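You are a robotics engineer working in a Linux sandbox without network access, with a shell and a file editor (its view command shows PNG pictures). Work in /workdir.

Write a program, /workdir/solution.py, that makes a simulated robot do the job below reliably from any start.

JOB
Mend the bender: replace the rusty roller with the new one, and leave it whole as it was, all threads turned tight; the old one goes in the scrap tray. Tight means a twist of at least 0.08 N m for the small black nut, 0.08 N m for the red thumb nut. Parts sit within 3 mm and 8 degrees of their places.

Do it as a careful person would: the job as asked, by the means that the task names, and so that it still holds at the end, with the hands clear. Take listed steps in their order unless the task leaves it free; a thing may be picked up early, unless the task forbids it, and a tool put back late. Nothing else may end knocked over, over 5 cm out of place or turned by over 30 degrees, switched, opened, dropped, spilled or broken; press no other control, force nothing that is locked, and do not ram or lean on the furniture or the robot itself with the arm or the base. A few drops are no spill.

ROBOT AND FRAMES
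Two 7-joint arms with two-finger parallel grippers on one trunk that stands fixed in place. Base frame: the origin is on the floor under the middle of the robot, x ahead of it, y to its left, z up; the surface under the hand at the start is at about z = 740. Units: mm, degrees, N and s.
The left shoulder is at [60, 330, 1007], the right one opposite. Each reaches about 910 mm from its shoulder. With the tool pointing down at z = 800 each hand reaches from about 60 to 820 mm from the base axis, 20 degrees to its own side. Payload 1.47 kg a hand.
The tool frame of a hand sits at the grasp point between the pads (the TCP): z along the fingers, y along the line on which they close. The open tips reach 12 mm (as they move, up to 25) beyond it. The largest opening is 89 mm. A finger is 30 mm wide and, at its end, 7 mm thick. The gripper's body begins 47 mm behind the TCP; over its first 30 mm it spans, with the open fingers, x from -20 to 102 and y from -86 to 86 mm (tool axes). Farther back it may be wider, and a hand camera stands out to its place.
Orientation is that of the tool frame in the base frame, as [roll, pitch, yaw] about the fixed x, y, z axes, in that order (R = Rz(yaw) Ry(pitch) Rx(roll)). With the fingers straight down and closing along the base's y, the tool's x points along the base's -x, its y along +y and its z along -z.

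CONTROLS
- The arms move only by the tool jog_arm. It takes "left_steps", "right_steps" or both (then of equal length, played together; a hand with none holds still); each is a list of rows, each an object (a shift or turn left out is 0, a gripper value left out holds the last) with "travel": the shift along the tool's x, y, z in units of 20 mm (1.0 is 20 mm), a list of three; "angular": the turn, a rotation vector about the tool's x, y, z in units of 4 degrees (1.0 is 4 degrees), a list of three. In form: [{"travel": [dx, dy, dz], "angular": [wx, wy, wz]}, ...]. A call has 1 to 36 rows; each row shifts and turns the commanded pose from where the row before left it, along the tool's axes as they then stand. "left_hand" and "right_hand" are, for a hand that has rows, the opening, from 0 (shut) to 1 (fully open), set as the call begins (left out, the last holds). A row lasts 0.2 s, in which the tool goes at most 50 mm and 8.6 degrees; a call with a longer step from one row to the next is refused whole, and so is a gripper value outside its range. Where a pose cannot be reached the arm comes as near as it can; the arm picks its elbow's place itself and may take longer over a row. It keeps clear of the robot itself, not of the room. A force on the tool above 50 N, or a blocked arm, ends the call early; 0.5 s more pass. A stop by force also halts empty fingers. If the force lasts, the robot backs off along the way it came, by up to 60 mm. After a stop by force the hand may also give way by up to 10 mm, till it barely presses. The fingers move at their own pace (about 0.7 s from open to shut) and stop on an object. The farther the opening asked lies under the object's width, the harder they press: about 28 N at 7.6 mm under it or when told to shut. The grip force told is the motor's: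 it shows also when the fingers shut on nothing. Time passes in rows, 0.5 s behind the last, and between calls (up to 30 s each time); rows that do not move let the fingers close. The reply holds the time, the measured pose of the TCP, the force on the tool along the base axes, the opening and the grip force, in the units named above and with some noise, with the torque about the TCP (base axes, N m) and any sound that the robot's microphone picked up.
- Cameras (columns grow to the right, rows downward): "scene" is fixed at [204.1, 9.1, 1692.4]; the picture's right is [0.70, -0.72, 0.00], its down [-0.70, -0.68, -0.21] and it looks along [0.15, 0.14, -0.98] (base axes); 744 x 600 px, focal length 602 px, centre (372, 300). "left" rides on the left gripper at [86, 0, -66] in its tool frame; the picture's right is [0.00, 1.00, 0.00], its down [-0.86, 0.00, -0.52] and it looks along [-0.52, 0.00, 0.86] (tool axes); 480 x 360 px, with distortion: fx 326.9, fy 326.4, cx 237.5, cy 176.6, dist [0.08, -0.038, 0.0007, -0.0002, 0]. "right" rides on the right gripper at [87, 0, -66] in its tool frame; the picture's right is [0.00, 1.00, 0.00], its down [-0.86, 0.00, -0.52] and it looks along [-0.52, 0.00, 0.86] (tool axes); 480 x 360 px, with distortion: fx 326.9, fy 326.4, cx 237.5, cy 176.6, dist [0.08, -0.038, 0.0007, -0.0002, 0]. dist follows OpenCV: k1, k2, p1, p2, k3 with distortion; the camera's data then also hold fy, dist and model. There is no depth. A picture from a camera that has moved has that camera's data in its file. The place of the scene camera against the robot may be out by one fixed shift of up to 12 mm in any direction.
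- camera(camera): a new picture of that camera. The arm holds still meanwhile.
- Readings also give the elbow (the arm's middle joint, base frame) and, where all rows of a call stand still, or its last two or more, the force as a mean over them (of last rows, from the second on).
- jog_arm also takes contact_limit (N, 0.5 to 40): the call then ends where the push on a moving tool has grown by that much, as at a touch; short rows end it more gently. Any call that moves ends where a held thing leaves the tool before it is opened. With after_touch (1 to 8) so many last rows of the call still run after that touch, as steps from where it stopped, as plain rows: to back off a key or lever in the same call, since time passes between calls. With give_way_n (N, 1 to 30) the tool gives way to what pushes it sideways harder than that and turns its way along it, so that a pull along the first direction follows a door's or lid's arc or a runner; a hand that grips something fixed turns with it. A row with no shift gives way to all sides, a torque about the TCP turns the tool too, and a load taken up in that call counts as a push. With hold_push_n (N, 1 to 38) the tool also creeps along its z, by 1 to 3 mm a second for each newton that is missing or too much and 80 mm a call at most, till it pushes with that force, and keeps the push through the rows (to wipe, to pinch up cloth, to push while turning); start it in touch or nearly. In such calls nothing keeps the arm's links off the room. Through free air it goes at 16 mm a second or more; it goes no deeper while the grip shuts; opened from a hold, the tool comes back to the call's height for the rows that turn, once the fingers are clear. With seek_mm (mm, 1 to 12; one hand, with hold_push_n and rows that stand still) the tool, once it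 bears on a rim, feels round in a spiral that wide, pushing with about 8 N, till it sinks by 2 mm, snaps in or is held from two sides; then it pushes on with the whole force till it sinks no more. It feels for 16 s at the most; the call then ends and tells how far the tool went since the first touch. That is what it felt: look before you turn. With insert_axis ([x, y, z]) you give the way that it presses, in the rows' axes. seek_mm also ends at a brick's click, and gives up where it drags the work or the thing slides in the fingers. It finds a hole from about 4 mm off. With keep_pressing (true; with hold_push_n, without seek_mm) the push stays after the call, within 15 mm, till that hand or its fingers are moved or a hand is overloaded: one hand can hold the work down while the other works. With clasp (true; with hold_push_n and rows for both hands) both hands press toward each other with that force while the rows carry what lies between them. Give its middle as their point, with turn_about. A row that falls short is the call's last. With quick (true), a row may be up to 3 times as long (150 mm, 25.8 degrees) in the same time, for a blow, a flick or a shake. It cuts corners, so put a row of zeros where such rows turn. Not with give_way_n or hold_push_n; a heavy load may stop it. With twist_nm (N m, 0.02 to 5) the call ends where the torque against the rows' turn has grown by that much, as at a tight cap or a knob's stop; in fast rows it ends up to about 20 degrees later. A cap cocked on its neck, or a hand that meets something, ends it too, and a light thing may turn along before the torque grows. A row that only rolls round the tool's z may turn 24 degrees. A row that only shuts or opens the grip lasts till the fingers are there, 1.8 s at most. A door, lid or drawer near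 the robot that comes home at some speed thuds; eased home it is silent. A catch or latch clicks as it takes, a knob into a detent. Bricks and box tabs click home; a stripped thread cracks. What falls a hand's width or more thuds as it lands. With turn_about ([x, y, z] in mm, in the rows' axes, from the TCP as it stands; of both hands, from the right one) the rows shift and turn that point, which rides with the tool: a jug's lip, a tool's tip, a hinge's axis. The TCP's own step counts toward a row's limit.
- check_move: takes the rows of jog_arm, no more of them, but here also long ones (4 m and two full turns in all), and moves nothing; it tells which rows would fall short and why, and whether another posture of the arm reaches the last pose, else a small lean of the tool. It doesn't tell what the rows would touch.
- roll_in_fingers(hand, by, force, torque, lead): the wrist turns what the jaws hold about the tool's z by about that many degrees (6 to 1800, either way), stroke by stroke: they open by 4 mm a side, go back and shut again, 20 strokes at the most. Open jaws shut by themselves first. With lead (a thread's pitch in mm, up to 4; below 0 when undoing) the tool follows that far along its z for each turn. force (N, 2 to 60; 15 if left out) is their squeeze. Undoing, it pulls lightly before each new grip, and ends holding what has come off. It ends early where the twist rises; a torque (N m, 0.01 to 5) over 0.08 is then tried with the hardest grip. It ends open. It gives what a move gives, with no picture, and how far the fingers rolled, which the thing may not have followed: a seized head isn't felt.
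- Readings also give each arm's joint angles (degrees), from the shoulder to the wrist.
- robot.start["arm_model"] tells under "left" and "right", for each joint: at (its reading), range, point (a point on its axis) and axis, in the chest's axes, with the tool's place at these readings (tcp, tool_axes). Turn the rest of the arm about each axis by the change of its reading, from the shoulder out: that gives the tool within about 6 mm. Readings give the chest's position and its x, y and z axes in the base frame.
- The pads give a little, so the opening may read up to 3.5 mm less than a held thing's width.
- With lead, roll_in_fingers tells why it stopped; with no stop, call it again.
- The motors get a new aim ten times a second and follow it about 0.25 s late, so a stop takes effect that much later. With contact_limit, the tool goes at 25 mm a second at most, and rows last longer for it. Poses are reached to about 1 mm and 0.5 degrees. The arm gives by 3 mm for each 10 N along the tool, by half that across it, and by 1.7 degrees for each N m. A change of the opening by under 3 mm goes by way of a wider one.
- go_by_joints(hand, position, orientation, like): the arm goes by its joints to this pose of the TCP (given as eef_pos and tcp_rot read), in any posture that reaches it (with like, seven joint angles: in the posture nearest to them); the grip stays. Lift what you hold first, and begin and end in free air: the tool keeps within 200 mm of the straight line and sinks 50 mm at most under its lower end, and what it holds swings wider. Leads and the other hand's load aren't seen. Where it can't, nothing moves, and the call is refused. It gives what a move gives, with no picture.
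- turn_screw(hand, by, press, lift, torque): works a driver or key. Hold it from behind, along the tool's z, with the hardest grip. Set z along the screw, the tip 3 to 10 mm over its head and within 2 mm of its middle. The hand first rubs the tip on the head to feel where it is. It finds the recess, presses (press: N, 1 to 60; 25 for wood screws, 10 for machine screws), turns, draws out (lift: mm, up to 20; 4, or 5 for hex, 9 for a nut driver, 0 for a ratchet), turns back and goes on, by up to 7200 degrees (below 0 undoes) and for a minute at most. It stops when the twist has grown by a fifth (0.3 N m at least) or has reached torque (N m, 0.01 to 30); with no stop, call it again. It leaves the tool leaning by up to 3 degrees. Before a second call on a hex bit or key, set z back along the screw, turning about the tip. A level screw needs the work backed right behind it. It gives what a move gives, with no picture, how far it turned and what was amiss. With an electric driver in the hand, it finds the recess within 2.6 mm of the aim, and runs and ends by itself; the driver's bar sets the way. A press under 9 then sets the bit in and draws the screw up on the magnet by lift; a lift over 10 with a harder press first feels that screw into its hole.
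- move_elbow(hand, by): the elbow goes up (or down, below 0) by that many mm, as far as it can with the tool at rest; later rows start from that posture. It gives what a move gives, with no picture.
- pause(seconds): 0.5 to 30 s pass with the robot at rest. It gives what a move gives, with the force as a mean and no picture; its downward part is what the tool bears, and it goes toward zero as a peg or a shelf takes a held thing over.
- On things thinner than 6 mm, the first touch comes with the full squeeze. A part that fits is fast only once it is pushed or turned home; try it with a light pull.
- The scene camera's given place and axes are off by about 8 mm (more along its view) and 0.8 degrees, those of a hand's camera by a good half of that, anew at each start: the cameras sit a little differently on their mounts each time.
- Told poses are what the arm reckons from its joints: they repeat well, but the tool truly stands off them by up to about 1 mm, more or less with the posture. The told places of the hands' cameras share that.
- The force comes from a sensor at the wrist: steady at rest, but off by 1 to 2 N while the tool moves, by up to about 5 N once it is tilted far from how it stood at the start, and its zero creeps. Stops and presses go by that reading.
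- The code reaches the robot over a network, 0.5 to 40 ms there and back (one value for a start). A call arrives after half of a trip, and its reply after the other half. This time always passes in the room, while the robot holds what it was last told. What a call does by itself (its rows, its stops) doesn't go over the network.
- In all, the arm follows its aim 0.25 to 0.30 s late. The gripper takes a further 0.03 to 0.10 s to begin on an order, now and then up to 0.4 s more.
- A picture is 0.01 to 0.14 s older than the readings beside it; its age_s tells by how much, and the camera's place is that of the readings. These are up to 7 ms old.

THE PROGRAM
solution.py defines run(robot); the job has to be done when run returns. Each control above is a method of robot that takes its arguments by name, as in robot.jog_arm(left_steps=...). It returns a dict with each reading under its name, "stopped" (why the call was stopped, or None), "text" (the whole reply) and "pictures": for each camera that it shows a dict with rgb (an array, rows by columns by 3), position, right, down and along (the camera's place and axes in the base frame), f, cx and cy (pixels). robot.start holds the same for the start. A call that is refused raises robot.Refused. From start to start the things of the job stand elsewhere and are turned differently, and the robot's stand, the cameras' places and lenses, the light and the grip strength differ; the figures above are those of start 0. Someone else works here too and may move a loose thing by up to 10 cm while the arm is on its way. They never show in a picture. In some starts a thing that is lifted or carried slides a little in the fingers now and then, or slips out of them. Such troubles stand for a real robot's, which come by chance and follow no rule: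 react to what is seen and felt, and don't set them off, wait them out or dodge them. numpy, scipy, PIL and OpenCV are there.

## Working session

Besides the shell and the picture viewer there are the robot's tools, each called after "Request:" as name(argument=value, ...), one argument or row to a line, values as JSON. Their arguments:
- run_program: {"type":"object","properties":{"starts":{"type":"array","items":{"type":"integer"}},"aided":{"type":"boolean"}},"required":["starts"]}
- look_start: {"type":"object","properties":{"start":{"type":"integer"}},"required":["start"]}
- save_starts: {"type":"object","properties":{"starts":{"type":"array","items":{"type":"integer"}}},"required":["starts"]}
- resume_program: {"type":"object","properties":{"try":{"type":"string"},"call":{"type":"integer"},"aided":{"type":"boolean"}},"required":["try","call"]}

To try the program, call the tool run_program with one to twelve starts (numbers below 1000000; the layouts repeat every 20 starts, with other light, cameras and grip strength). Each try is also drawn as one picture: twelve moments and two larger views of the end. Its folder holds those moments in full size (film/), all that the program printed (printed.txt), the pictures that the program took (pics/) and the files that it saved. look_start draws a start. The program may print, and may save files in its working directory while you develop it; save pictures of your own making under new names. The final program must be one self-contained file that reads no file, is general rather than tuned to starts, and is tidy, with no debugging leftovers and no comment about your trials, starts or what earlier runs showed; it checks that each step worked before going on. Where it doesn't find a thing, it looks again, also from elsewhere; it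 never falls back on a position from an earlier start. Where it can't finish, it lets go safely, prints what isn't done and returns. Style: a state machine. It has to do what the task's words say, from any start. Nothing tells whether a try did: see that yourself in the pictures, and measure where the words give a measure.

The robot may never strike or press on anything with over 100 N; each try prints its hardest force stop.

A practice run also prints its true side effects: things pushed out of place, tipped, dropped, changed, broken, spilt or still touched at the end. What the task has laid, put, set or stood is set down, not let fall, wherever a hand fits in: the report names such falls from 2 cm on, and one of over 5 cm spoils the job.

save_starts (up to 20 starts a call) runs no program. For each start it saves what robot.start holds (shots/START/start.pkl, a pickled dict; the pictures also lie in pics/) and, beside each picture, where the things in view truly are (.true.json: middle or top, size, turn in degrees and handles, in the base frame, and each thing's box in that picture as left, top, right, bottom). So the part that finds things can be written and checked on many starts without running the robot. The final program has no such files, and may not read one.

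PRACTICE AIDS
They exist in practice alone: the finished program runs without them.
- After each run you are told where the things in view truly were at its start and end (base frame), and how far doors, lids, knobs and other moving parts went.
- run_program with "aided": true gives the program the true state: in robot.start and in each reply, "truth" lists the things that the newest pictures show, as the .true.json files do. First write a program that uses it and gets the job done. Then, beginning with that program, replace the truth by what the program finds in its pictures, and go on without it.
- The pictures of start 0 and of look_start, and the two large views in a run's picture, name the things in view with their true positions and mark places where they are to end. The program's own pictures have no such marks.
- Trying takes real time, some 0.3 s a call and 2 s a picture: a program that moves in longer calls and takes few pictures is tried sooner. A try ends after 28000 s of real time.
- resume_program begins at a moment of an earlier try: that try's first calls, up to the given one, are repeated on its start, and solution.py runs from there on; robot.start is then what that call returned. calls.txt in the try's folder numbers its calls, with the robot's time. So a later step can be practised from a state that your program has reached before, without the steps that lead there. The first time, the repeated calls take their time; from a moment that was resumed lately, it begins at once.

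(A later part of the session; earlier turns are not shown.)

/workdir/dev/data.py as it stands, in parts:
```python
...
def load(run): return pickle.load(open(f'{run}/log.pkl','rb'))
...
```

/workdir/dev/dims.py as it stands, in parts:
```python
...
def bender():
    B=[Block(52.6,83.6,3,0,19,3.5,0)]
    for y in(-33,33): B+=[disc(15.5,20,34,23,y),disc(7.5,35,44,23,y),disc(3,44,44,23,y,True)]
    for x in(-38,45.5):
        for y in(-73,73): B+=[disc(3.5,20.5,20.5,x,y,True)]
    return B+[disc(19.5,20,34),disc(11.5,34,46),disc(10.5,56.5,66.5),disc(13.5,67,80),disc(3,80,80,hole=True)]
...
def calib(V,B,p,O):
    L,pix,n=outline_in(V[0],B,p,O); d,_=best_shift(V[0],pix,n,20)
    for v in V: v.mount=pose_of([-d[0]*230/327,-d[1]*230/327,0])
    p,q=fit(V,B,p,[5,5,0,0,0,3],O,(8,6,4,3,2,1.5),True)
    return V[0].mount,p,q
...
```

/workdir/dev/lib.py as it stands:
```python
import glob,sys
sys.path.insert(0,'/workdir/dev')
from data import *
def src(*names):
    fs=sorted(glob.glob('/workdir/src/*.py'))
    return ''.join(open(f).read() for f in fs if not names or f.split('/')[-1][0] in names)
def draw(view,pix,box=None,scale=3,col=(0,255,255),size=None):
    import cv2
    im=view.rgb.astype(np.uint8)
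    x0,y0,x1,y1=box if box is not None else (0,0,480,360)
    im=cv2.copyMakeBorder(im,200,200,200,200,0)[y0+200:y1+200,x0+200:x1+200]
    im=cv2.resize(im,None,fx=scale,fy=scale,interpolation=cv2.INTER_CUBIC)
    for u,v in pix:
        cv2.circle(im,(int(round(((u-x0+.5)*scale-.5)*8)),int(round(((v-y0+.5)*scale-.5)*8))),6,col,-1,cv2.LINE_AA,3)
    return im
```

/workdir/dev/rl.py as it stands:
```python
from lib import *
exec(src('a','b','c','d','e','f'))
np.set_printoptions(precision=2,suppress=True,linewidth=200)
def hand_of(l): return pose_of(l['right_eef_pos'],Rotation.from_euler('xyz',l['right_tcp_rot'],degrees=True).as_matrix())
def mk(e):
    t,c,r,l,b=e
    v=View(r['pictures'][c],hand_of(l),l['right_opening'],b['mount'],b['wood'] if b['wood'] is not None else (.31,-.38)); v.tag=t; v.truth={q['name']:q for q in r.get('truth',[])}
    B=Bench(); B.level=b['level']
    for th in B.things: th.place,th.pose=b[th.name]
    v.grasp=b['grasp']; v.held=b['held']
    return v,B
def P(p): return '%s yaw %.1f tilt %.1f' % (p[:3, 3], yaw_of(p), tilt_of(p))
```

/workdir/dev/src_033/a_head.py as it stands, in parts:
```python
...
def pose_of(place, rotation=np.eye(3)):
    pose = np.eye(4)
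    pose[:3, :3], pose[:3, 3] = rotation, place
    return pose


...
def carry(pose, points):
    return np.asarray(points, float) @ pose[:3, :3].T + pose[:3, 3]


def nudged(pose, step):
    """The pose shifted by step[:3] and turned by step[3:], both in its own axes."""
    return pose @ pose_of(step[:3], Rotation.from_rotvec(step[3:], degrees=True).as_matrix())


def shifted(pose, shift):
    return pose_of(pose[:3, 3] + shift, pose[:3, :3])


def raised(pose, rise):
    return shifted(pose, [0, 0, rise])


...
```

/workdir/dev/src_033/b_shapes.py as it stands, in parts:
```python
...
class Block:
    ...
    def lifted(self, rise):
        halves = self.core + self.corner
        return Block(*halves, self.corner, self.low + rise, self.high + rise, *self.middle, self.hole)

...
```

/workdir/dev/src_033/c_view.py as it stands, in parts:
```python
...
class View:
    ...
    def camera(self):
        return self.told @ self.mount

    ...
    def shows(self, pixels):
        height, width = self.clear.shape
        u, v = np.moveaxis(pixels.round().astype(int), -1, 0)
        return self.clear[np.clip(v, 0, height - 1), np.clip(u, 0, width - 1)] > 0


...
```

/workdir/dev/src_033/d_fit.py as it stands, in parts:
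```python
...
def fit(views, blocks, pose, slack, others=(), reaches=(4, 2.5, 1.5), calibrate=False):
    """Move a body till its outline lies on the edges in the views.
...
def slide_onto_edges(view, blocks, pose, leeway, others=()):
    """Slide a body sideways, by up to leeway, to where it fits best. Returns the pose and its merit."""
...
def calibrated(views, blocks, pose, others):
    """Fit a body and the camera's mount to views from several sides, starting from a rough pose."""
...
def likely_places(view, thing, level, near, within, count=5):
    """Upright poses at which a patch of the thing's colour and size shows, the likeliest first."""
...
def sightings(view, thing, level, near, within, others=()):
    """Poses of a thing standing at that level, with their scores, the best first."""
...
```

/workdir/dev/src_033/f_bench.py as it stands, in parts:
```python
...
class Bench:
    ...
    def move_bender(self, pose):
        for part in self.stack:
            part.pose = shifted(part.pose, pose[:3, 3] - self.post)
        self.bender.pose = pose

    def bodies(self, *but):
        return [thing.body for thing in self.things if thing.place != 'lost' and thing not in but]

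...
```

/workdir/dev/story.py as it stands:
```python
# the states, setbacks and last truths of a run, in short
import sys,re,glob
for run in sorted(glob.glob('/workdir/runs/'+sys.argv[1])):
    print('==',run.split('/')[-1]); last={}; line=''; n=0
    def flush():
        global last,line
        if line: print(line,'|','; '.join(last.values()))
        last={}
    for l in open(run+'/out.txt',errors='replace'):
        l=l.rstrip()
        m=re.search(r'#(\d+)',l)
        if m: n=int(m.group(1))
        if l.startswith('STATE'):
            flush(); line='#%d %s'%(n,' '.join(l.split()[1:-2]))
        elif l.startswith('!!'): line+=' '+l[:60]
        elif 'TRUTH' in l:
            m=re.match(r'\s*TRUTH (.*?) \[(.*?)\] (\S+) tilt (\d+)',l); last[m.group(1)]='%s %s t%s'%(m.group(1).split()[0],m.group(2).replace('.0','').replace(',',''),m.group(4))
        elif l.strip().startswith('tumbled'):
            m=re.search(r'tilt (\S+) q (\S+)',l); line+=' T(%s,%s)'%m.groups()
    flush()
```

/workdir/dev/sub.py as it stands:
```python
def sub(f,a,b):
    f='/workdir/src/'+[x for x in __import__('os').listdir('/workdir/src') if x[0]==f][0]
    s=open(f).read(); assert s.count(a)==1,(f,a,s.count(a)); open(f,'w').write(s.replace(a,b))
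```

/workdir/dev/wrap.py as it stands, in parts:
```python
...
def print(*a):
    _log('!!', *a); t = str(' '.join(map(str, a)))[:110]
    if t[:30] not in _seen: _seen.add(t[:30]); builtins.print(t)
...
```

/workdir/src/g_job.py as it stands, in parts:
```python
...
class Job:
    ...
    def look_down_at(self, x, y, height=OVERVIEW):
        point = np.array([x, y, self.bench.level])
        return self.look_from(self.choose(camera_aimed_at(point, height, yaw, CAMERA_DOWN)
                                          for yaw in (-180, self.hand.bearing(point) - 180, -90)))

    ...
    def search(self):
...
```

```bash
cd /workdir; cat > dev/t28.py <<'E'
from rl import *
import pickle,time,sys
from multiprocessing import Pool
D=pickle.load(open('/tmp/calib.pkl','rb'))
def cal_old(views,B,blocks,others): return calibrated(views,blocks,B.bender.pose,others)
def solve(views,pose,slid):
    system = np.vstack([np.c_[np.eye(2), -view.camera[:2, :2]] for view in views])
    shifts = np.linalg.lstsq(system, np.concatenate([(each - pose)[:2, 3] for each in slid]), rcond=None)[0]
    for view in views:
        view.mount = nudged(view.mount, [*shifts[2:], 0, 0, 0, 0])
    return shifted(pose, [*shifts[:2], 0])
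def cal_new(views,B,blocks,others):
    best=[]
    for depth in (0,11,-11,22,-22):
        for v in views: v.mount=pose_of([0,0,depth])
        marks=[(likely_places(v,B.nut,B.level+B.nut.seat,B.post,70,1) or [B.bender.pose])[0] for v in views]
        pose=solve(views,B.bender.pose,marks)
        pose,share=fit(views,blocks,pose,[5,5,0,0,0,3],others,(8,6,4,3,2,1.5),calibrate=True)
        best.append((share,pose,views[0].mount))
        if share>0.6: break
    share,pose,m=max(best,key=lambda b:b[0])
    for v in views: v.mount=m
    cal_new.n=len(best)
    return pose,share
def one(a):
    st,k,amp=a
    run,E,F,mount=D[st]; rng=np.random.default_rng(k+hash(int(st[5:])))
    err=nudged(np.eye(4),amp*rng.normal(size=6)*[2.5,2.5,5,.27,.27,.2])
    out=[]
    for f in (cal_old,cal_new):
        V=[mk(e) for e in E]; views=[v for v,_ in V]; B=V[0][1]
        for v in views: v.told=v.told@err; v.mount=np.eye(4)
        vf,_=mk(F); vf.told=vf.told@err; vf.mount=np.eye(4)
        found=sightings(vf,B.bender,740.,np.array([440,0]),350)
        if not found or found[0][1]<0.3: return (st,k,'nofind',found and found[0][1],err[:3,3])
        B.move_bender(found[0][0])
        blocks=B.bender.blocks+[b.lifted(B.nut.seat) for b in B.nut.blocks]; others=B.bodies(B.bender,B.nut)
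        t=time.time(); p,q=f(views,B,blocks,others)
        out.append((round(q,2),p[:2,3].round(1),round(time.time()-t,1)))
    return (st,k,out,cal_new.n,views[0].mount[:3,3].round(1))
if __name__=='__main__':
    amp=float(sys.argv[1])
    jobs=[('start81',0,0)]+[(st,k,amp) for st in D for k in range(1)]
    with Pool(2) as p:
        for r in p.imap(one,jobs): print(r,flush=True)
E
OMP_NUM_THREADS=1 python3 dev/t28.py 2 2>&1 | sed 's/array//g; s/np.float64//g' | cut -c1-170
```

```text
('start81', 0, [(0.34, ([353.5,  20.2]), 1.4), (0.68, ([353.2,  19.6]), 1.1)], 1, ([-5.5, -1.1, 14.6]))
('start0', 0, [(0.76, ([402.4,  69.4]), 1.3), (0.68, ([402.5,  68.9]), 1.0)], 1, ([ 2.7,  4. , -7. ]))
('start2', 0, [(0.75, ([402.5,  71.2]), 1.3), (0.76, ([402.5,  71.2]), 1.0)], 1, ([-0.4,  3.5, -0.8]))
('start4', 0, [(0.47, ([402.6, 122.2]), 1.3), (0.74, ([403.4, 119.5]), 3.1)], 3, ([  5.2,   1.5, -13.8]))
('start9', 0, [(0.31, ([356.8,  17.6]), 1.3), (0.76, ([353.2,  19.5]), 1.1)], 1, ([ 4.5,  3.3, 18.2]))
('start1', 0, [(0.76, ([353.6,  20.1]), 1.3), (0.76, ([353.6,  20.1]), 1.1)], 1, ([-2.6, -1.4, -6.4]))
('start10', 0, [(0.73, ([454.1,  19.8]), 1.3), (0.74, ([454.1,  19.8]), 1.1)], 1, ([1.9, 2.7, 4. ]))
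('start11', 0, [(0.75, ([353.5,  20.6]), 1.3), (0.75, ([353.5,  20.6]), 1.1)], 1, ([  3.5,  -6.4, -16.7]))
('start13', 0, [(0.21, ([423.9,  55.6]), 1.4), (0.29, ([402.4,  69.9]), 5.2)], 5, ([ -7.4,  29. , -15.8]))
('start14', 0, [(0.36, ([352.8,  18.2]), 1.3), (0.72, ([352.3,  18.6]), 1.1)], 1, ([-0.8,  4. , 18.1]))
('start15', 0, [(0.45, ([553.3,  25.5]), 1.3), (0.67, ([553.4,  22.2]), 3.1)], 3, ([11.8,  7.5, -4.2]))
('start17', 0, [(0.77, ([552.3,  20.9]), 1.3), (0.77, ([552.3,  20.9]), 1.1)], 1, ([-2.6,  2.4,  0.4]))
('start3', 0, [(0.52, ([356.4, 119.2]), 1.3), (0.35, ([353.7, 119.3]), 5.4)], 5, ([-7.5, 17.8, -0.7]))
('start5', 0, [(0.77, ([353.2,  20.6]), 1.3), (0.61, ([353.,  20.]), 1.1)], 1, ([ 5.1,  8.3, -3. ]))
('start6', 0, [(0.4, ([353.3, 119.3]), 1.3), (0.75, ([353.5, 120. ]), 2.1)], 2, ([ -2.6, -12.5,  15.5]))
('start7', 0, [(0.73, ([352.5,  19.7]), 1.4), (0.73, ([352.5,  19.7]), 1.1)], 1, ([ 1.1, -1. ,  6.9]))
('start8', 0, [(0.29, ([356.1,  23.7]), 1.3), (0.77, ([353.6,  19.6]), 1.1)], 1, ([ 7.1,  8.1, 13. ]))
('start21', 0, [(0.25, ([356. ,  19.8]), 1.4), (0.72, ([353.4,  19.1]), 2.2)], 2, ([ 1.2, -2.2, 19.5]))
('start23', 0, [(0.73, ([353.2, 120.7]), 1.3), (0.73, ([353.2, 120.7]), 1.1)], 1, ([-1.7, -1.2, -1.2]))
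('start27', 0, [(0.76, ([353.3,  20.1]), 1.3), (0.76, ([353.3,  20.2]), 1.0)], 1, ([ -4.4,  -4.1, -13.9]))
('start30', 0, [(0.77, ([452.9,  20.1]), 1.3), (0.77, ([452.9,  20. ]), 1.1)], 1, ([-2.9, -7.7,  6.9]))
('start32', 0, [(0.77, ([352.7,  20.7]), 1.3), (0.77, ([352.7,  20.7]), 1.1)], 1, ([-9.1, -0.3, -1.6]))
('start33', 0, [(0.77, ([403.6,  70.2]), 1.4), (0.77, ([403.6,  70.1]), 1.1)], 1, ([ 4.8,  1.3, -8.6]))
('start35', 0, [(0.73, ([553.5,  20. ]), 1.3), (0.74, ([553.5,  20. ]), 1.1)], 1, ([ 6.8, -4.6, -6.4]))
('start36', 0, [(0.75, ([353.6,  69.6]), 1.3), (0.74, ([353.6,  69.6]), 1.1)], 1, ([ 6.6,  0. , -3.2]))
('start38', 0, [(0.75, ([352.8,  20. ]), 1.4), (0.74, ([352.8,  20. ]), 1.1)], 1, ([-5.5,  0.2, -2.7]))
('start39', 0, [(0.74, ([353.8,  20.2]), 1.4), (0.74, ([353.8,  20.2]), 1.1)], 1, ([-1.9, -2.6, -4.1]))
('start12', 0, [(0.75, ([353.4,  20.1]), 1.3), (0.75, ([353.4,  20.1]), 1.1)], 1, ([ 0.6,  0.2, -1.8]))
('start18', 0, [(0.76, ([352.6,  19.3]), 1.3), (0.76, ([352.6,  19.3]), 1.1)], 1, ([ 1. ,  2.7, -3.7]))
('start19', 0, [(0.76, ([352.4,  20.6]), 1.3), (0.76, ([352.4,  20.6]), 1.1)], 1, ([ 0.4, -2.2, -6.5]))
('start40', 0, [(0.67, ([402.5,  69.6]), 1.4), (0.72, ([402.5,  69.3]), 1.1)], 1, ([8.1, 0.9, 1.9]))
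('start41', 0, [(0.75, ([353.3,  20.6]), 1.4), (0.75, ([353.3,  20.6]), 1.0)], 1, ([ 6.5, -1.8, -5.5]))
('start42', 0, [(0.73, ([403.6,  70.2]), 1.4), (0.38, ([403.6,  70.1]), 5.2)], 5, ([ -1.3,  20.5, -15.2]))
('start43', 0, [(0.73, ([352.5, 120.9]), 1.3), (0.73, ([352.5, 120.8]), 1.0)], 1, ([ 3.9, -0.5,  4.8]))
('start44', 0, [(0.74, ([402.8, 121. ]), 1.3), (0.74, ([402.8, 121. ]), 1.0)], 1, ([-8.1, -0.7,  0.6]))
('start45', 0, [(0.74, ([352.9,  19.8]), 1.3), (0.74, ([352.9,  19.8]), 1.1)], 1, ([-3.1,  3.2, -2.2]))
('start46', 0, [(0.76, ([353.1, 120.8]), 1.3), (0.76, ([353.1, 120.8]), 1.1)], 1, ([ 6.4, -6.7, -1.4]))
('start47', 0, [(0.77, ([352.3,  19.6]), 1.3), (0.76, ([352.3,  19.6]), 1.1)], 1, ([ 3.5, -0.9,  8.3]))
('start48', 0, [(0.75, ([353.6,  19.5]), 1.4), (0.75, ([353.6,  19.5]), 1.1)], 1, ([-0.8, -3.3,  2.1]))
('start49', 0, [(0.77, ([353. ,  20.6]), 1.4), (0.77, ([353. ,  20.6]), 1.1)], 1, ([ 0.7, -0.5,  1. ]))
('start50', 0, [(0.75, ([453.5,  20. ]), 1.4), (0.75, ([453.5,  20. ]), 1.3)], 1, ([-1.9,  0.7, -2.9]))
('start51', 0, [(0.75, ([353.1,  19.7]), 1.6), (0.76, ([353.1,  19.6]), 1.2)], 1, ([3.9, 6.2, 0.2]))
('start52', 0, [(0.76, ([353.5,  20.2]), 1.4), (0.76, ([353.5,  20.2]), 1.1)], 1, ([5.7, 0.3, 8.3]))
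('start53', 0, [(0.77, ([403.5,  70.2]), 1.4), (0.69, ([403.5,  69.7]), 1.1)], 1, ([  5.3,   2.4, -10.5]))
('start54', 0, [(0.5, ([351.5,  23.1]), 1.4), (0.61, ([352.4,  20.1]), 1.1)], 1, ([ 6.7,  3.1, -9.2]))
('start55', 0, [(0.4, ([555.7,  19.1]), 1.5), (0.34, ([552.2,  20.3]), 6.5)], 5, ([ -6.1,  25.4, -13.8]))
('start56', 0, [(0.59, ([352.2,  69.9]), 1.5), (0.76, ([352.5,  70. ]), 3.5)], 3, ([  5.7,  -5.8, -25.5]))
('start57', 0, [(0.77, ([553.4,  21. ]), 1.5), (0.75, ([553.4,  20.9]), 3.6)], 3, ([ -1.4,  -2.9, -16.6]))
('start58', 0, [(0.25, ([353.,  27.]), 1.6), (0.77, ([353.3,  20.2]), 2.4)], 2, ([ 6.6,  1.3, 24.5]))
('start59', 0, [(0.64, ([352.9,  20.8]), 1.5), (0.75, ([353.2,  20.6]), 1.1)], 1, ([  2.6,  -8.3, -17.9]))
('start61', 0, [(0.27, ([352.8,  22.3]), 1.4), (0.73, ([352.7,  20.3]), 5.6)], 5, ([  4.7,   9.5, -15.7]))
('start63', 0, [(0.23, ([350.8, 117.7]), 1.4), (0.4, ([354.3, 119. ]), 6.3)], 5, ([ -8.5, -21.4,  23.7]))
('start67', 0, [(0.74, ([352.6,  20.6]), 1.5), (0.75, ([352.6,  20.6]), 1.3)], 1, ([4.9, 0. , 6.1]))
('start68', 0, [(0.26, ([355.6,   9.4]), 1.5), (0.77, ([354.1,  20.9]), 4.0)], 3, ([-12. ,  -0.9, -14.5]))
('start16', 0, [(0.75, ([353.5,  70. ]), 1.5), (0.75, ([353.4,  70.1]), 1.2)], 1, ([ 7.8,  0.3, -6.9]))
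('start22', 0, [(0.29, ([405.7,  72.4]), 1.7), (0.37, ([402.4,  69.9]), 6.9)], 5, ([ 8.2, 18.4, 14.1]))
('start25', 0, [(0.78, ([352.2,  19.6]), 1.5), (0.78, ([352.2,  19.6]), 1.2)], 1, ([-1.6,  0.7, -2. ]))
('start28', 0, [(0.74, ([352.3,  20.1]), 1.6), (0.74, ([352.3,  20.1]), 1.2)], 1, ([ 3.5, -2.8,  7.1]))
('start29', 0, [(0.78, ([353.5,  19.8]), 1.4), (0.78, ([353.5,  19.8]), 1.2)], 1, ([ 1.3,  1. , -3.1]))
('start31', 0, [(0.78, ([352.7,  19.2]), 1.5), (0.77, ([352.7,  19.2]), 1.3)], 1, ([ 4.5, -0.9, -8.5]))
('start34', 0, 'nofind', (0.18471946869164207), ([-0.2 , -6.29, 25.74]))
('start37', 0, [(0.77, ([552.9,  20.4]), 1.4), (0.77, ([552.9,  20.4]), 1.2)], 1, ([-5.6,  0.7,  4.7]))
('start24', 0, [(0.66, ([402.8, 120.1]), 1.5), (0.7, ([402.6, 120.2]), 1.2)], 1, ([-3.5,  1.3, 14.5]))
('start26', 0, [(0.12, ([375.9, 122.2]), 1.5), (0.32, ([352.6, 120.1]), 5.9)], 5, ([  8.3,  27.1, -12.8]))
('start62', 0, [(0.72, ([402.6,  69.7]), 1.4), (0.63, ([402.1,  69.5]), 1.1)], 1, ([ 2.3, 10.1, 13.1]))
('start69', 0, 'nofind', (0.22676589505288378), ([ 3.57,  1.69, 26.62]))
('start71', 0, [(0.76, ([351.6,  20.7]), 1.6), (0.76, ([351.6,  20.7]), 1.2)], 1, ([0.8, 0.1, 6.2]))
('start74', 0, [(0.78, ([352.8,  19.9]), 1.5), (0.78, ([352.8,  19.9]), 1.3)], 1, ([  4.2,  -0.5, -10.1]))
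('start75', 0, [(0.78, ([553. ,  20.2]), 1.6), (0.77, ([553. ,  20.2]), 1.2)], 1, ([ 4.2,  0.8, -6.8]))
('start77', 0, 'nofind', (0.13841960520919863), ([ 2.14, -2.85, 26.54]))
('start80', 0, [(0.74, ([403.3,  70.2]), 1.4), (0.74, ([403.3,  70.2]), 1.2)], 1, ([-6.9,  0.9,  6.8]))
('start82', 0, [(0.38, ([399.7,  65.4]), 1.5), (0.74, ([403.1,  70.4]), 1.2)], 1, ([-12.1,  -3.7,  -8.7]))
('start81', 0, [(0.21, ([349.5,  15.5]), 1.5), (0.69, ([353.1,  19.6]), 2.3)], 2, ([-9. , -5. , 22.2]))
('start83', 0, [(0.49, ([352.9, 124.6]), 1.4), (0.71, ([351.8, 120.6]), 1.1)], 1, ([11.3,  3.3, -7.1]))
('start84', 0, [(0.21, ([406.2, 130.1]), 1.4), (0.75, ([402.8, 120.4]), 2.4)], 2, ([ 8.4,  3.6, 24.7]))
('start85', 0, [(0.32, ([357. ,  15.3]), 1.5), (0.77, ([352.1,  21.6]), 1.1)], 1, ([-9.5,  7.1,  5.2]))
('start87', 0, [(0.76, ([353.6,  20.4]), 1.4), (0.75, ([353.6,  20.3]), 3.5)], 3, ([-3.5,  2.1, -9.7]))
('start90', 0, [(0.74, ([454.3,  20.5]), 1.4), (0.74, ([454.3,  20.5]), 1.3)], 1, ([-6. ,  3.4, -0.6]))
('start91', 0, [(0.36, ([354.9,  18.4]), 1.4), (0.76, ([352.9,  19.9]), 2.3)], 2, ([-0.2, -2.2, 19.8]))
('start93', 0, [(0.76, ([403.7,  70.2]), 1.5), (0.69, ([403.7,  70.5]), 6.0)], 5, ([ -7.3,   5.8, -18.3]))
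('start95', 0, [(0.66, ([553.5,  18.7]), 1.4), (0.78, ([553.5,  19.6]), 3.8)], 3, ([  1.4,   0.2, -19.5]))
('start97', 0, [(0.53, ([551.7,  21.4]), 1.5), (0.77, ([553.4,  19.4]), 1.2)], 1, ([ 3.6, -5.3, -1.4]))
```

```bash
cd /workdir; cat dev/sub.py; python3 - <<'E'
import sys; sys.path.insert(0,'/workdir/dev')
from sub import sub
sub('d','''def calibrated(views, blocks, pose, others):
    """Fit a body and the camera's mount to views from several sides, starting from a rough pose."""
    slid = [slide_onto_edges(view, blocks, pose, 14, others)[0] for view in views]
    system = np.vstack([np.c_[np.eye(2), -view.camera[:2, :2]] for view in views])
    shifts = np.linalg.lstsq(system, np.concatenate([(each - pose)[:2, 3] for each in slid]), rcond=None)[0]
    for view in views:
        view.mount = nudged(view.mount, [*shifts[2:], 0, 0, 0, 0])
    return fit(views, blocks, shifted(pose, [*shifts[:2], 0]), [5, 5, 0, 0, 0, 3], others,
               (8, 6, 4, 3, 2, 1.5), calibrate=True)


''','')
sub('d','''def meeting_point(eyes, marks):
    """The point nearest to the lines of sight from the eyes through the marks."""
    sights = [(mark - eye) / np.linalg.norm(mark - eye) for eye, mark in zip(eyes, marks)]
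    across = [np.eye(3) - np.outer(sight, sight) for sight in sights]
    return np.linalg.lstsq(np.vstack(across), np.concatenate([a @ eye for a, eye in zip(across, eyes)]), rcond=None)[0]
''','''def across(view, mark):
    """The matrix that leaves of a shift what lies across the line of sight to a mark."""
    sight = mark - view.camera[:3, 3]
    return np.eye(3) - np.outer(sight, sight) / (sight @ sight)


def meeting_point(views, marks):
    """The point nearest to the lines of sight through the marks."""
    planes = [across(view, mark) for view, mark in zip(views, marks)]
    misses = [plane @ mark for plane, mark in zip(planes, marks)]
    return np.linalg.lstsq(np.vstack(planes), np.concatenate(misses), rcond=None)[0]


def lined_up(views, thing):
    """Shift the camera on its mount till its views agree on where a thing's colour shows. Returns the thing's shift."""
    top, system, misses = [0, 0, thing.height], [np.zeros((3, 4))], [np.zeros(3)]
    for view in views:
        for pose in likely_places(view, thing, thing.pose[2, 3], thing.pose[:3, 3], 70, 1):
            plane = across(view, carry(pose, top))
            system.append(plane @ np.c_[np.eye(3)[:, :2], -view.camera[:3, :2]])
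            misses.append(plane @ (pose - thing.pose)[:3, 3])
    shifts = np.linalg.lstsq(np.vstack(system), np.concatenate(misses), rcond=None)[0]
    for view in views:
        view.mount = nudged(view.mount, [*shifts[2:], 0, 0, 0, 0])
    return np.r_[shifts[:2], 0]


def calibrated(views, blocks, pose, landmark, others):
    """Fit a body and the camera's mount to views from several sides, from a rough pose and a coloured part on it."""
    results = []
    for depth in MOUNT_DEPTHS:
        for view in views:
            view.mount = pose_of([0, 0, depth])
        start = shifted(pose, lined_up(views, landmark))
        results.append((*fit(views, blocks, start, [5, 5, 0, 0, 0, 3], others, (8, 6, 4, 3, 2, 1.5), calibrate=True),
                        views[0].mount))
    pose, share, mount = max(results, key=lambda result: result[1])
    for view in views:
        view.mount = mount
    return pose, share
''')
sub('d','meeting_point([view.camera[:3, 3] for view in views], marks)','meeting_point(views, marks)')
sub('d','ARM_SLACK = 0.35\n','MOUNT_DEPTHS = (0, 12, -12)     # first guesses at how far the camera sits ahead of its told place\nARM_SLACK = 0.35\n')
sub('g','calibrated(views, blocks, bender.pose, others)','calibrated(views, blocks, bender.pose, bench.nut, others)')
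sub('g','''            found = sightings(self.look_down_at(x, y), bender, bench.level, np.array([x, y]), 350)
            if found and found[0][1] > 0.3:
                bender.place, bender.pose = 'table', found[0][0]
''','''            view = self.look_down_at(x, y)
            pose, score = max((sighting for depth in MOUNT_DEPTHS
                               for sighting in sightings(view, bender, bench.level + depth, np.array([x, y]), 350)),
                              key=lambda sighting: sighting[1], default=(None, 0))
            if score > 0.3:
                bender.place, bender.pose = 'table', raised(pose, bench.level - pose[2, 3])
''')
E
cat > dev/t28.py <<'E'
from rl import *
import pickle,time,sys
from multiprocessing import Pool
D=pickle.load(open('/tmp/calib.pkl','rb'))
def one(a):
    st,k,amp=a
    run,E,F,mount=D[st]; rng=np.random.default_rng(k+hash(int(st[5:])))
    err=nudged(np.eye(4),amp*rng.normal(size=6)*[2.5,2.5,5,.27,.27,.2])
    V=[mk(e) for e in E]; views=[v for v,_ in V]; B=V[0][1]
    for v in views: v.told=v.told@err; v.mount=np.eye(4)
    vf,_=mk(F); vf.told=vf.told@err; vf.mount=np.eye(4)
    t=time.time()
    pose,score=max((s for d in MOUNT_DEPTHS for s in sightings(vf,B.bender,740.+d,np.array([440,0]),350)),key=lambda s:s[1])
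    if score<0.3: return (st,k,'nofind',score,err[:3,3])
    B.move_bender(raised(pose,740-pose[2,3]))
    blocks=B.bender.blocks+[b.lifted(B.nut.seat) for b in B.nut.blocks]; others=B.bodies(B.bender,B.nut)
    p,q=calibrated(views,blocks,B.bender.pose,B.nut,others)
    p2,q2=fit(views,blocks,p,[3,3,0,0,0,1],others,(3,2,1.5),calibrate=True)
    return (st,k,round(score,2),pose[:2,3].round(1),round(q,2),round(q2,2),p2[:2,3].round(1),round(time.time()-t,1),views[0].mount[:3,3].round(1))
if __name__=='__main__':
    amp=float(sys.argv[1])
    jobs=[('start81',0,0)]+[(st,k,amp) for st in D for k in range(1)]
    with Pool(2) as p:
        for r in p.imap(one,jobs): print(r,flush=True)
E
OMP_NUM_THREADS=1 python3 dev/t28.py 2 2>&1 | sed 's/array//g; s/np.float64//g' | cut -c1-170 > /tmp/o.txt; head -3 /tmp/o.txt; python3 - <<'E'
import re
for l in open('/tmp/o.txt'):
    m=re.search(r'\]\), ([0-9.]+), ([0-9.]+),',l)
    if not m or float(m.group(1))<0.7: print(l.rstrip())
E
```

```text
def sub(f,a,b):
    f='/workdir/src/'+[x for x in __import__('os').listdir('/workdir/src') if x[0]==f][0]
    s=open(f).read(); assert s.count(a)==1,(f,a,s.count(a)); open(f,'w').write(s.replace(a,b))
('start81', 0, 0.6, ([342. ,  15.3]), 0.73, 0.73, ([353.1,  19.8]), 7.1, ([-5.4, -1.1, 15.6]))
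('start0', 0, 0.66, ([406.1,  78.3]), 0.75, 0.75, ([402.4,  69.4]), 6.1, ([ 2. ,  4. , -8.1]))
('start2', 0, 0.66, ([390.5,  66. ]), 0.21, 0.2, ([394.8,  63. ]), 6.4, ([-5.2, -4.5,  9. ]))
('start2', 0, 0.66, ([390.5,  66. ]), 0.21, 0.2, ([394.8,  63. ]), 6.4, ([-5.2, -4.5,  9. ]))
('start4', 0, 0.67, ([408.9, 130.4]), 0.25, 0.26, ([407.6, 129. ]), 5.6, ([  6.6,   4.1, -25.3]))
('start1', 0, 0.64, ([346. ,  12.4]), 0.19, 0.19, ([344.9,  15.6]), 5.5, ([-5.6, -2.1, -4.4]))
('start10', 0, 0.64, ([457.8,  21.7]), 0.34, 0.33, ([458.4,  23.8]), 6.1, ([  4.7,   1.4, -12.1]))
('start11', 0, 0.64, ([346.4,  31. ]), 0.22, 0.23, ([347.2,  22.4]), 6.8, ([ 6. , -1.5, -2.2]))
('start13', 0, 0.68, ([422.8,  57.7]), 0.13, 0.12, ([417.9,  57.9]), 5.4, ([-7.3, 21.5, 12.5]))
('start14', 0, 0.59, ([340. ,  21.4]), 0.2, 0.22, ([345.3,  14.4]), 6.2, ([  3.5,  -0.3, -15.4]))
('start15', 0, 0.6, ([561.2,  32.9]), 0.32, 0.31, ([556.4,  23.3]), 5.4, ([ 16.6,   5.5, -13.3]))
('start17', 0, 0.63, ([547.4,  28.6]), 0.44, 0.53, ([550.4,  23. ]), 5.6, ([-1.6,  4.2,  1.2]))
('start3', 0, 0.69, ([365.4, 113. ]), 0.2, 0.21, ([362.5, 108.8]), 6.8, ([ -9.8,   9.8, -21.4]))
('start5', 0, 0.64, ([356.8,  21.2]), 0.26, 0.27, ([358.1,  19.6]), 6.9, ([  0.6,   6.7, -14.6]))
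('start6', 0, 0.68, ([341.3, 114.5]), 0.18, 0.17, ([342.5, 113.3]), 6.0, ([ -4.5, -12.4,  -1.9]))
('start7', 0, 0.66, ([349.,  22.]), 0.34, 0.38, ([350.,  20.]), 7.4, ([ 0.1,  1. , 10. ]))
('start8', 0, 0.63, ([358.2,  34.2]), 0.24, 0.24, ([357.6,  37.6]), 7.1, ([9. , 4.3, 0.2]))
('start23', 0, 0.63, ([341.9, 117.5]), 0.16, 0.16, ([339.8, 114.9]), 6.7, ([-2.9, -6. , -0.1]))
('start27', 0, 0.62, ([345.9,  12.2]), 0.22, 0.21, ([344.8,  11. ]), 6.9, ([-4.1, -1.6, 11.7]))
('start30', 0, 0.69, ([444. ,  21.8]), 0.38, 0.46, ([450.6,  15.5]), 6.2, ([-3.6, -3.9,  8.1]))
('start33', 0, 0.67, ([406.6,  84.4]), 0.29, 0.3, ([407.3,  74.2]), 6.2, ([  9.4,   1.2, -24. ]))
('start38', 0, 0.67, ([353. ,  13.9]), 0.3, 0.27, ([353.5,  12.9]), 6.7, ([-5.6,  3. , -0.1]))
('start39', 0, 0.65, ([346. ,  24.5]), 0.25, 0.26, ([350.4,  25.2]), 5.6, ([0.4, 0.7, 9.5]))
('start12', 0, 0.66, ([358.7,  12.9]), 0.33, 0.32, ([353.7,  14.2]), 5.8, ([ 0.7,  0.2, -2.7]))
('start18', 0, 0.65, ([351.7,  11.7]), 0.56, 0.62, ([352.7,  18. ]), 6.7, ([ 2.2,  3.4, -2.5]))
('start19', 0, 0.67, ([348.1,  21.3]), 0.32, 0.32, ([348.1,  18.8]), 6.2, ([-1. , -1.6, -4.7]))
('start40', 0, 0.7, ([399.8,  83. ]), 0.21, 0.21, ([411.9,  77.9]), 7.0, ([  9.4,   5. , -20.5]))
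('start41', 0, 0.67, ([352.5,  29.9]), 0.25, 0.26, ([354.1,  32.3]), 7.6, ([ 6.9, -2.8, -7.5]))
('start42', 0, 0.69, ([417.3,  79.9]), 0.2, 0.2, ([411.6,  77. ]), 6.2, ([  2.6,  14.2, -14.7]))
('start43', 0, 0.64, ([347.8, 130.1]), 0.22, 0.22, ([347.4, 125.9]), 5.9, ([ 8.5,  0.7, -6.9]))
('start44', 0, 0.63, ([408.5, 110.2]), 0.24, 0.24, ([407.2, 108.5]), 6.0, ([ -8.1,  -0.8, -12.3]))
('start45', 0, 0.68, ([359.7,  22.5]), 0.28, 0.31, ([357.6,  22.6]), 6.8, ([  4.4,   4.6, -16. ]))
('start46', 0, 0.7, ([349.3, 128. ]), 0.29, 0.3, ([350.9, 126.2]), 6.9, ([  5.3,  -2.5, -16.6]))
('start47', 0, 0.62, ([340.4,  26.4]), 0.2, 0.2, ([343. ,  27.1]), 6.8, ([ 4.7, -4.6, -3.8]))
('start49', 0, 0.74, ([343. ,  21.5]), 0.19, 0.19, ([340.3,  17.7]), 6.4, ([ 2.2, -4.9, 10.8]))
('start50', 0, 0.74, ([448.7,  10.4]), 0.21, 0.21, ([450.6,  10.8]), 6.1, ([-5.5, -4. , -2.5]))
('start51', 0, 0.73, ([360.3,  25.8]), 0.23, 0.22, ([360.9,  21. ]), 6.0, ([ 4.6, 10.7, -0. ]))
('start53', 0, 0.71, ([401.1,  82.1]), 0.55, 0.55, ([403.3,  72.4]), 5.2, ([  4.4,   3.3, -11.7]))
('start54', 0, 0.7, ([361.9,  29.7]), 0.21, 0.2, ([360.1,  27.3]), 5.7, ([  3.8,   3.8, -16.3]))
('start55', 0, 0.59, ([567.7,  15.9]), 0.14, 0.15, ([574.5,  20.1]), 4.9, ([-3.9, 20.5, -5.5]))
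('start56', 0, 0.53, ([354.7,  71.1]), 0.25, 0.26, ([356. ,  72.7]), 5.4, ([  1.1,  -2.2, -19.9]))
('start57', 0, 0.54, ([555.2,  16.3]), 0.65, 0.74, ([553.5,  20.8]), 4.8, ([ -1.2,  -2.9, -16.6]))
('start58', 0, 0.6, ([347.2,  35. ]), 0.24, 0.24, ([347.6,  21.8]), 6.4, ([ 9.7,  0.7, -4. ]))
('start59', 0, 0.62, ([345.2,  26.3]), 0.23, 0.23, ([347.2,  29.1]), 6.1, ([ 6.9, -2.3,  4.3]))
('start61', 0, 0.64, ([357.5,  32.9]), 0.27, 0.29, ([353.3,  30.3]), 5.4, ([  7.2,   8.2, -14.6]))
('start63', 0, 0.6, ([339.5, 111.6]), 0.2, 0.19, ([344.4, 108.1]), 6.0, ([ -6.6, -18.8, -11.8]))
('start68', 0, 0.66, ([355.1,   1.3]), 0.24, 0.27, ([353.7,   5.2]), 6.0, ([-11.8,  -1.2, -15. ]))
('start16', 0, 0.73, ([359.6,  73.6]), 0.65, 0.68, ([353.4,  69.3]), 5.6, ([ 8.5,  0.8, -5.9]))
('start25', 0, 0.61, ([342. ,  17.9]), 0.22, 0.2, ([342.5,  17.6]), 6.0, ([-3.2, -1.5,  1.6]))
('start28', 0, 0.63, ([346.5,  24.7]), 0.62, 0.74, ([352.3,  20.1]), 6.2, ([ 3.5, -2.8,  7. ]))
('start31', 0, 0.67, ([346.8,  19.5]), 0.36, 0.41, ([349.8,  18.2]), 5.8, ([ 0.2, -0.2, -7.2]))
('start34', 0, (0.35), ([360.1,  13.3]), 0.19, 0.19, ([362.5,  18.3]), 5.4, ([ -5. ,   2.8, -23.1]))
('start37', 0, 0.62, ([552.1,  11.4]), 0.3, 0.29, ([557.9,  11.5]), 4.7, ([ -4.7,   0.4, -10.4]))
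('start24', 0, 0.61, ([403.7, 121.3]), 0.24, 0.24, ([400.8, 113.7]), 4.8, ([-1.7,  1. , -0.7]))
('start26', 0, 0.64, ([377.5, 124.2]), 0.13, 0.13, ([374.7, 119.9]), 5.5, ([ 6.7, 20.1,  2.5]))
('start62', 0, 0.65, ([407.2,  73.5]), 0.26, 0.25, ([408.4,  77.7]), 5.7, ([  3.4,   8.7, -13.5]))
('start69', 0, (0.46), ([343.1,  17. ]), 0.28, 0.28, ([351.1,  23.1]), 5.0, ([ -2.9,   1.3, -19.2]))
('start77', 0, (0.36), ([547.5,  14.6]), 0.2, 0.2, ([545.4,  17.1]), 4.9, ([-1.2,  6.5, -1.6]))
('start82', 0, 0.68, ([392.4,  61.4]), 0.2, 0.19, ([394.8,  65. ]), 5.4, ([-9.4, -4.5,  8.6]))
('start81', 0, 0.62, ([339.5,   7.5]), 0.24, 0.24, ([353.8,  11.7]), 6.2, ([-9.6, -4.6,  9.8]))
('start83', 0, 0.71, ([357.8, 136.2]), 0.27, 0.26, ([353.4, 136.1]), 5.8, ([11.6,  5. , -7.8]))
('start84', 0, (0.42), ([411.8, 148. ]), 0.19, 0.19, ([409.2, 143.2]), 5.4, ([ 10.2,   6.9, -10.1]))
('start85', 0, 0.68, ([354.7,  10.8]), 0.68, 0.74, ([352.2,  21.3]), 6.1, ([-9.1,  6.9,  5.9]))
('start87', 0, 0.74, ([365.1,  17.3]), 0.29, 0.29, ([359.8,  20.3]), 6.5, ([ -2.6,   2.9, -10.9]))
('start90', 0, 0.67, ([459.3,  17.6]), 0.27, 0.27, ([457.7,  14.4]), 5.6, ([ -6.1,   1.5, -13.6]))
('start91', 0, 0.6, ([347.1,  21.1]), 0.22, 0.22, ([348.5,  13.6]), 6.1, ([-1.4, -1.4, -0.8]))
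('start93', 0, 0.61, ([413.2,  61.5]), 0.23, 0.24, ([409.5,  63.7]), 5.0, ([-14. ,   3.2, -18.8]))
('start97', 0, 0.6, ([539.1,  29.8]), 0.21, 0.2, ([546. ,  24.3]), 4.9, ([  5.4,  -8.2, -10. ]))
```

```bash
cd /workdir; grep -n "def lined_up" -A14 src/d_fit.py | head -20; sed -i 's/    B.move_bender(raised(pose,740-pose\[2,3\]))/    B.stack=[B.rusty,B.crank,B.spacer,B.nut]; B.move_bender(raised(pose,740-pose[2,3]))/' dev/t28.py
OMP_NUM_THREADS=1 python3 dev/t28.py 2 2>&1 | sed 's/array//g; s/np.float64//g' | cut -c1-170 > /tmp/o.txt; wc -l /tmp/o.txt; head -3 /tmp/o.txt; python3 - <<'E'
import re
for l in open('/tmp/o.txt'):
    m=re.search(r'\]\), ([0-9.]+), ([0-9.]+),',l)
    if not m or float(m.group(1))<0.7: print(l.rstrip())
E
```

```text
220:def lined_up(views, thing):
221-    """Shift the camera on its mount till its views agree on where a thing's colour shows. Returns the thing's shift."""
222-    top, system, misses = [0, 0, thing.height], [np.zeros((3, 4))], [np.zeros(3)]
223-    for view in views:
224-        for pose in likely_places(view, thing, thing.pose[2, 3], thing.pose[:3, 3], 70, 1):
225-            plane = across(view, carry(pose, top))
226-            system.append(plane @ np.c_[np.eye(3)[:, :2], -view.camera[:3, :2]])
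227-            misses.append(plane @ (pose - thing.pose)[:3, 3])
228-    shifts = np.linalg.lstsq(np.vstack(system), np.concatenate(misses), rcond=None)[0]
229-    for view in views:
230-        view.mount = nudged(view.mount, [*shifts[2:], 0, 0, 0, 0])
231-    return np.r_[shifts[:2], 0]
232-
233-
234-def calibrated(views, blocks, pose, landmark, others):
82 /tmp/o.txt
('start81', 0, 0.6, ([342. ,  15.3]), 0.73, 0.74, ([353.1,  19.8]), 7.1, ([-5.4, -1.1, 15.6]))
('start0', 0, 0.66, ([406.1,  78.3]), 0.75, 0.75, ([402.4,  69.4]), 6.1, ([ 2. ,  4. , -8.1]))
('start2', 0, 0.66, ([390.5,  66. ]), 0.73, 0.73, ([402.5,  71.2]), 6.9, ([-0.5,  3.5, -0.8]))
('start13', 0, 0.68, ([422.8,  57.7]), 0.61, 0.61, ([402.3,  69.9]), 5.7, ([-7.9, 20.8, -2.4]))
('start23', 0, 0.63, ([341.9, 117.5]), 0.69, 0.69, ([353.2, 120.7]), 6.8, ([-1.7, -1.2, -1.2]))
('start42', 0, 0.69, ([417.3,  79.9]), 0.69, 0.69, ([403.5,  70.2]), 6.0, ([-2.6,  9.7, -8.8]))
('start63', 0, 0.6, ([339.5, 111.6]), 0.67, 0.68, ([353.6, 120.3]), 6.3, ([ -8.5, -17.4,  25.8]))
('start34', 0, (0.35), ([360.1,  13.3]), 0.69, 0.69, ([353.2,  19.8]), 5.4, ([ -0.3,   1.7, -26.6]))
('start26', 0, 0.64, ([377.5, 124.2]), 0.63, 0.63, ([352.3, 120.2]), 5.7, ([ 8.8, 18.8,  1.1]))
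('start69', 0, (0.46), ([343.1,  17. ]), 0.45, 0.61, ([353.2,  18.9]), 5.2, ([ -5.2,  -1.8, -26.9]))
('start77', 0, (0.36), ([547.5,  14.6]), 0.3, 0.3, ([554.8,  18.8]), 4.9, ([ -3.5,   7.1, -20.3]))
('start81', 0, 0.62, ([339.5,   7.5]), 0.69, 0.69, ([353.1,  19.9]), 6.3, ([-8.8, -4.8, 22.7]))
('start84', 0, (0.42), ([411.8, 148. ]), 0.69, 0.72, ([402.6, 120.5]), 5.6, ([ 8.4,  3.2, 25.5]))
```

```bash
cd /workdir; python3 dev/story.py 034_start84 | cut -c1-230; cat dev/o.sh
```

```text
== 034_start84
#0 park_left_arm None | 
#1 find_bender None | 
#5 survey None | 
#15 measure_bender None | 
#35 search scrap tray | 
#45 search new roller | 
#53 unscrew red thumb nut | white 403 120 802 t4; red 403 120 824 t1
#64 lift red thumb nut | red 403 120 838 t1
#65 put_aside red thumb nut | red 496 104 747 t1
#76 take white spacer | 
#86 lift white spacer | white 403 120 837 t3
#87 put_aside white spacer | white 520 80 745 t2
#96 take crank | 
#104 lift crank | crank 404 85 851 t4
#105 put_aside crank | crank 497 -5 760 t0
#114 take rusty roller | 
#123 lift rusty roller | rusty 404 120 851 t0
#124 scrap rusty roller | rusty 458 304 762 t0
#140 tighten_guides None | 
#155 take new roller | 
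#164 lift new roller | new 410 -29 770 t0
#165 put_on new roller !! put_on: the new roller does not go on the post | new 403 120 778 t0
#214 recover new roller | new 403 119 844 t0
#215 put_aside new roller | new 498 152 758 t0
#224 take new roller | 
#231 lift new roller | new 498 151 770 t0
#232 put_on new roller | new 403 120 778 t0
#238 leave_on_post new roller | 
#242 take crank | 
#251 lift crank | crank 497 -5 773 t1
#252 put_on crank !! INJECT crank put_on !! put_on: the held thing left the tool | crank 378 -114 760 t0
#256 recover crank | 
#261 search crank T(26.2,0.00) T(45.1,0.00) | 
#290 take crank | 
#297 lift crank | crank 378 -113 772 t0
#298 put_on crank !! INJECT crank put_on !! put_on: the held thing left the tool | crank 413 -4 760 t0
#302 recover crank | 
#307 search crank | 
#318 take crank | 
#325 lift crank | crank 413 -4 772 t0
#326 put_aside crank !! put_aside: there is no free place for the crank | crank 316 -19 788 t3
#356 recover crank | crank 364 -31 1110 t38
#360 put_aside crank !! put_aside: no clear pose of the hand is in reach | crank 281 341 786 t13
#384 recover crank | crank 281 341 849 t13
#385 put_aside crank !! put_aside: no clear pose of the hand is in reach | 
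#385 recover crank | 
#385 put_aside crank !! put_aside: no clear pose of the hand is in reach | 
#385 recover crank | 
#385 put_aside crank !! put_aside: no clear pose of the hand is in reach | 
#385 recover crank | 
#385 put_aside crank !! put_aside: no clear pose of the hand is in reach | 
#385 recover crank | 
#385 put_aside crank !! put_aside: no clear pose of the hand is in reach | 
#385 recover crank | 
#385 put_aside crank !! put_aside: no clear pose of the hand is in reach | 
#385 recover crank | 
#385 put_aside crank !! put_aside: no clear pose of the hand is in reach | 
#385 recover crank | 
#385 put_aside crank !! put_aside: no clear pose of the hand is in reach | 
#385 recover crank | 
#385 put_aside crank !! put_aside: no clear pose of the hand is in reach | 
#385 recover crank | 
#385 put_aside crank !! put_aside: no clear pose of the hand is in reach | 
#385 recover crank | 
#385 put_aside crank !! put_aside: no clear pose of the hand is in reach | 
#385 recover crank | 
#385 put_aside crank !! put_aside: no clear pose of the hand is in reach | 
#385 recover crank | 
#385 put_aside crank !! put_aside: no clear pose of the hand is in reach | 
#385 recover crank | 
#385 put_aside crank !! put_aside: no clear pose of the hand is in reach | 
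#385 recover crank | 
#385 put_aside crank !! put_aside: no clear pose of the hand is in reach | 
#385 recover crank | 
#385 put_aside crank !! put_aside: no clear pose of the hand is in reach | 
#385 recover crank | 
#385 put_aside crank !! put_aside: no clear pose of the hand is in reach | 
#385 recover crank | 
#385 put_aside crank !! put_aside: no clear pose of the hand is in reach | 
#385 recover crank | 
#385 put_aside crank !! put_aside: no clear pose of the hand is in reach | 
#385 give_up crank | 
#385 put_aside crank !! Not done: the crank is not on the post; the white spacer  | crank 281 344 760 t0
# usage: o.sh run from-pattern nlines [nth]
awk -v pat="$2" -v nth="${4:-1}" '$0~pat{c++} c>=nth' runs/$1/out.txt | sed -e 's/stopped in row \([0-9]*\) (right hand): the /r\1 /' -e "s/'//g" -e 's/  */ /g' -e 's/\[right hand out of reach.*//' -e 's/force on the tool changed by as much.*/TOUCH/' | grep -v "#[0-9]* move 0" | cut -c1-170 | head -$3
```

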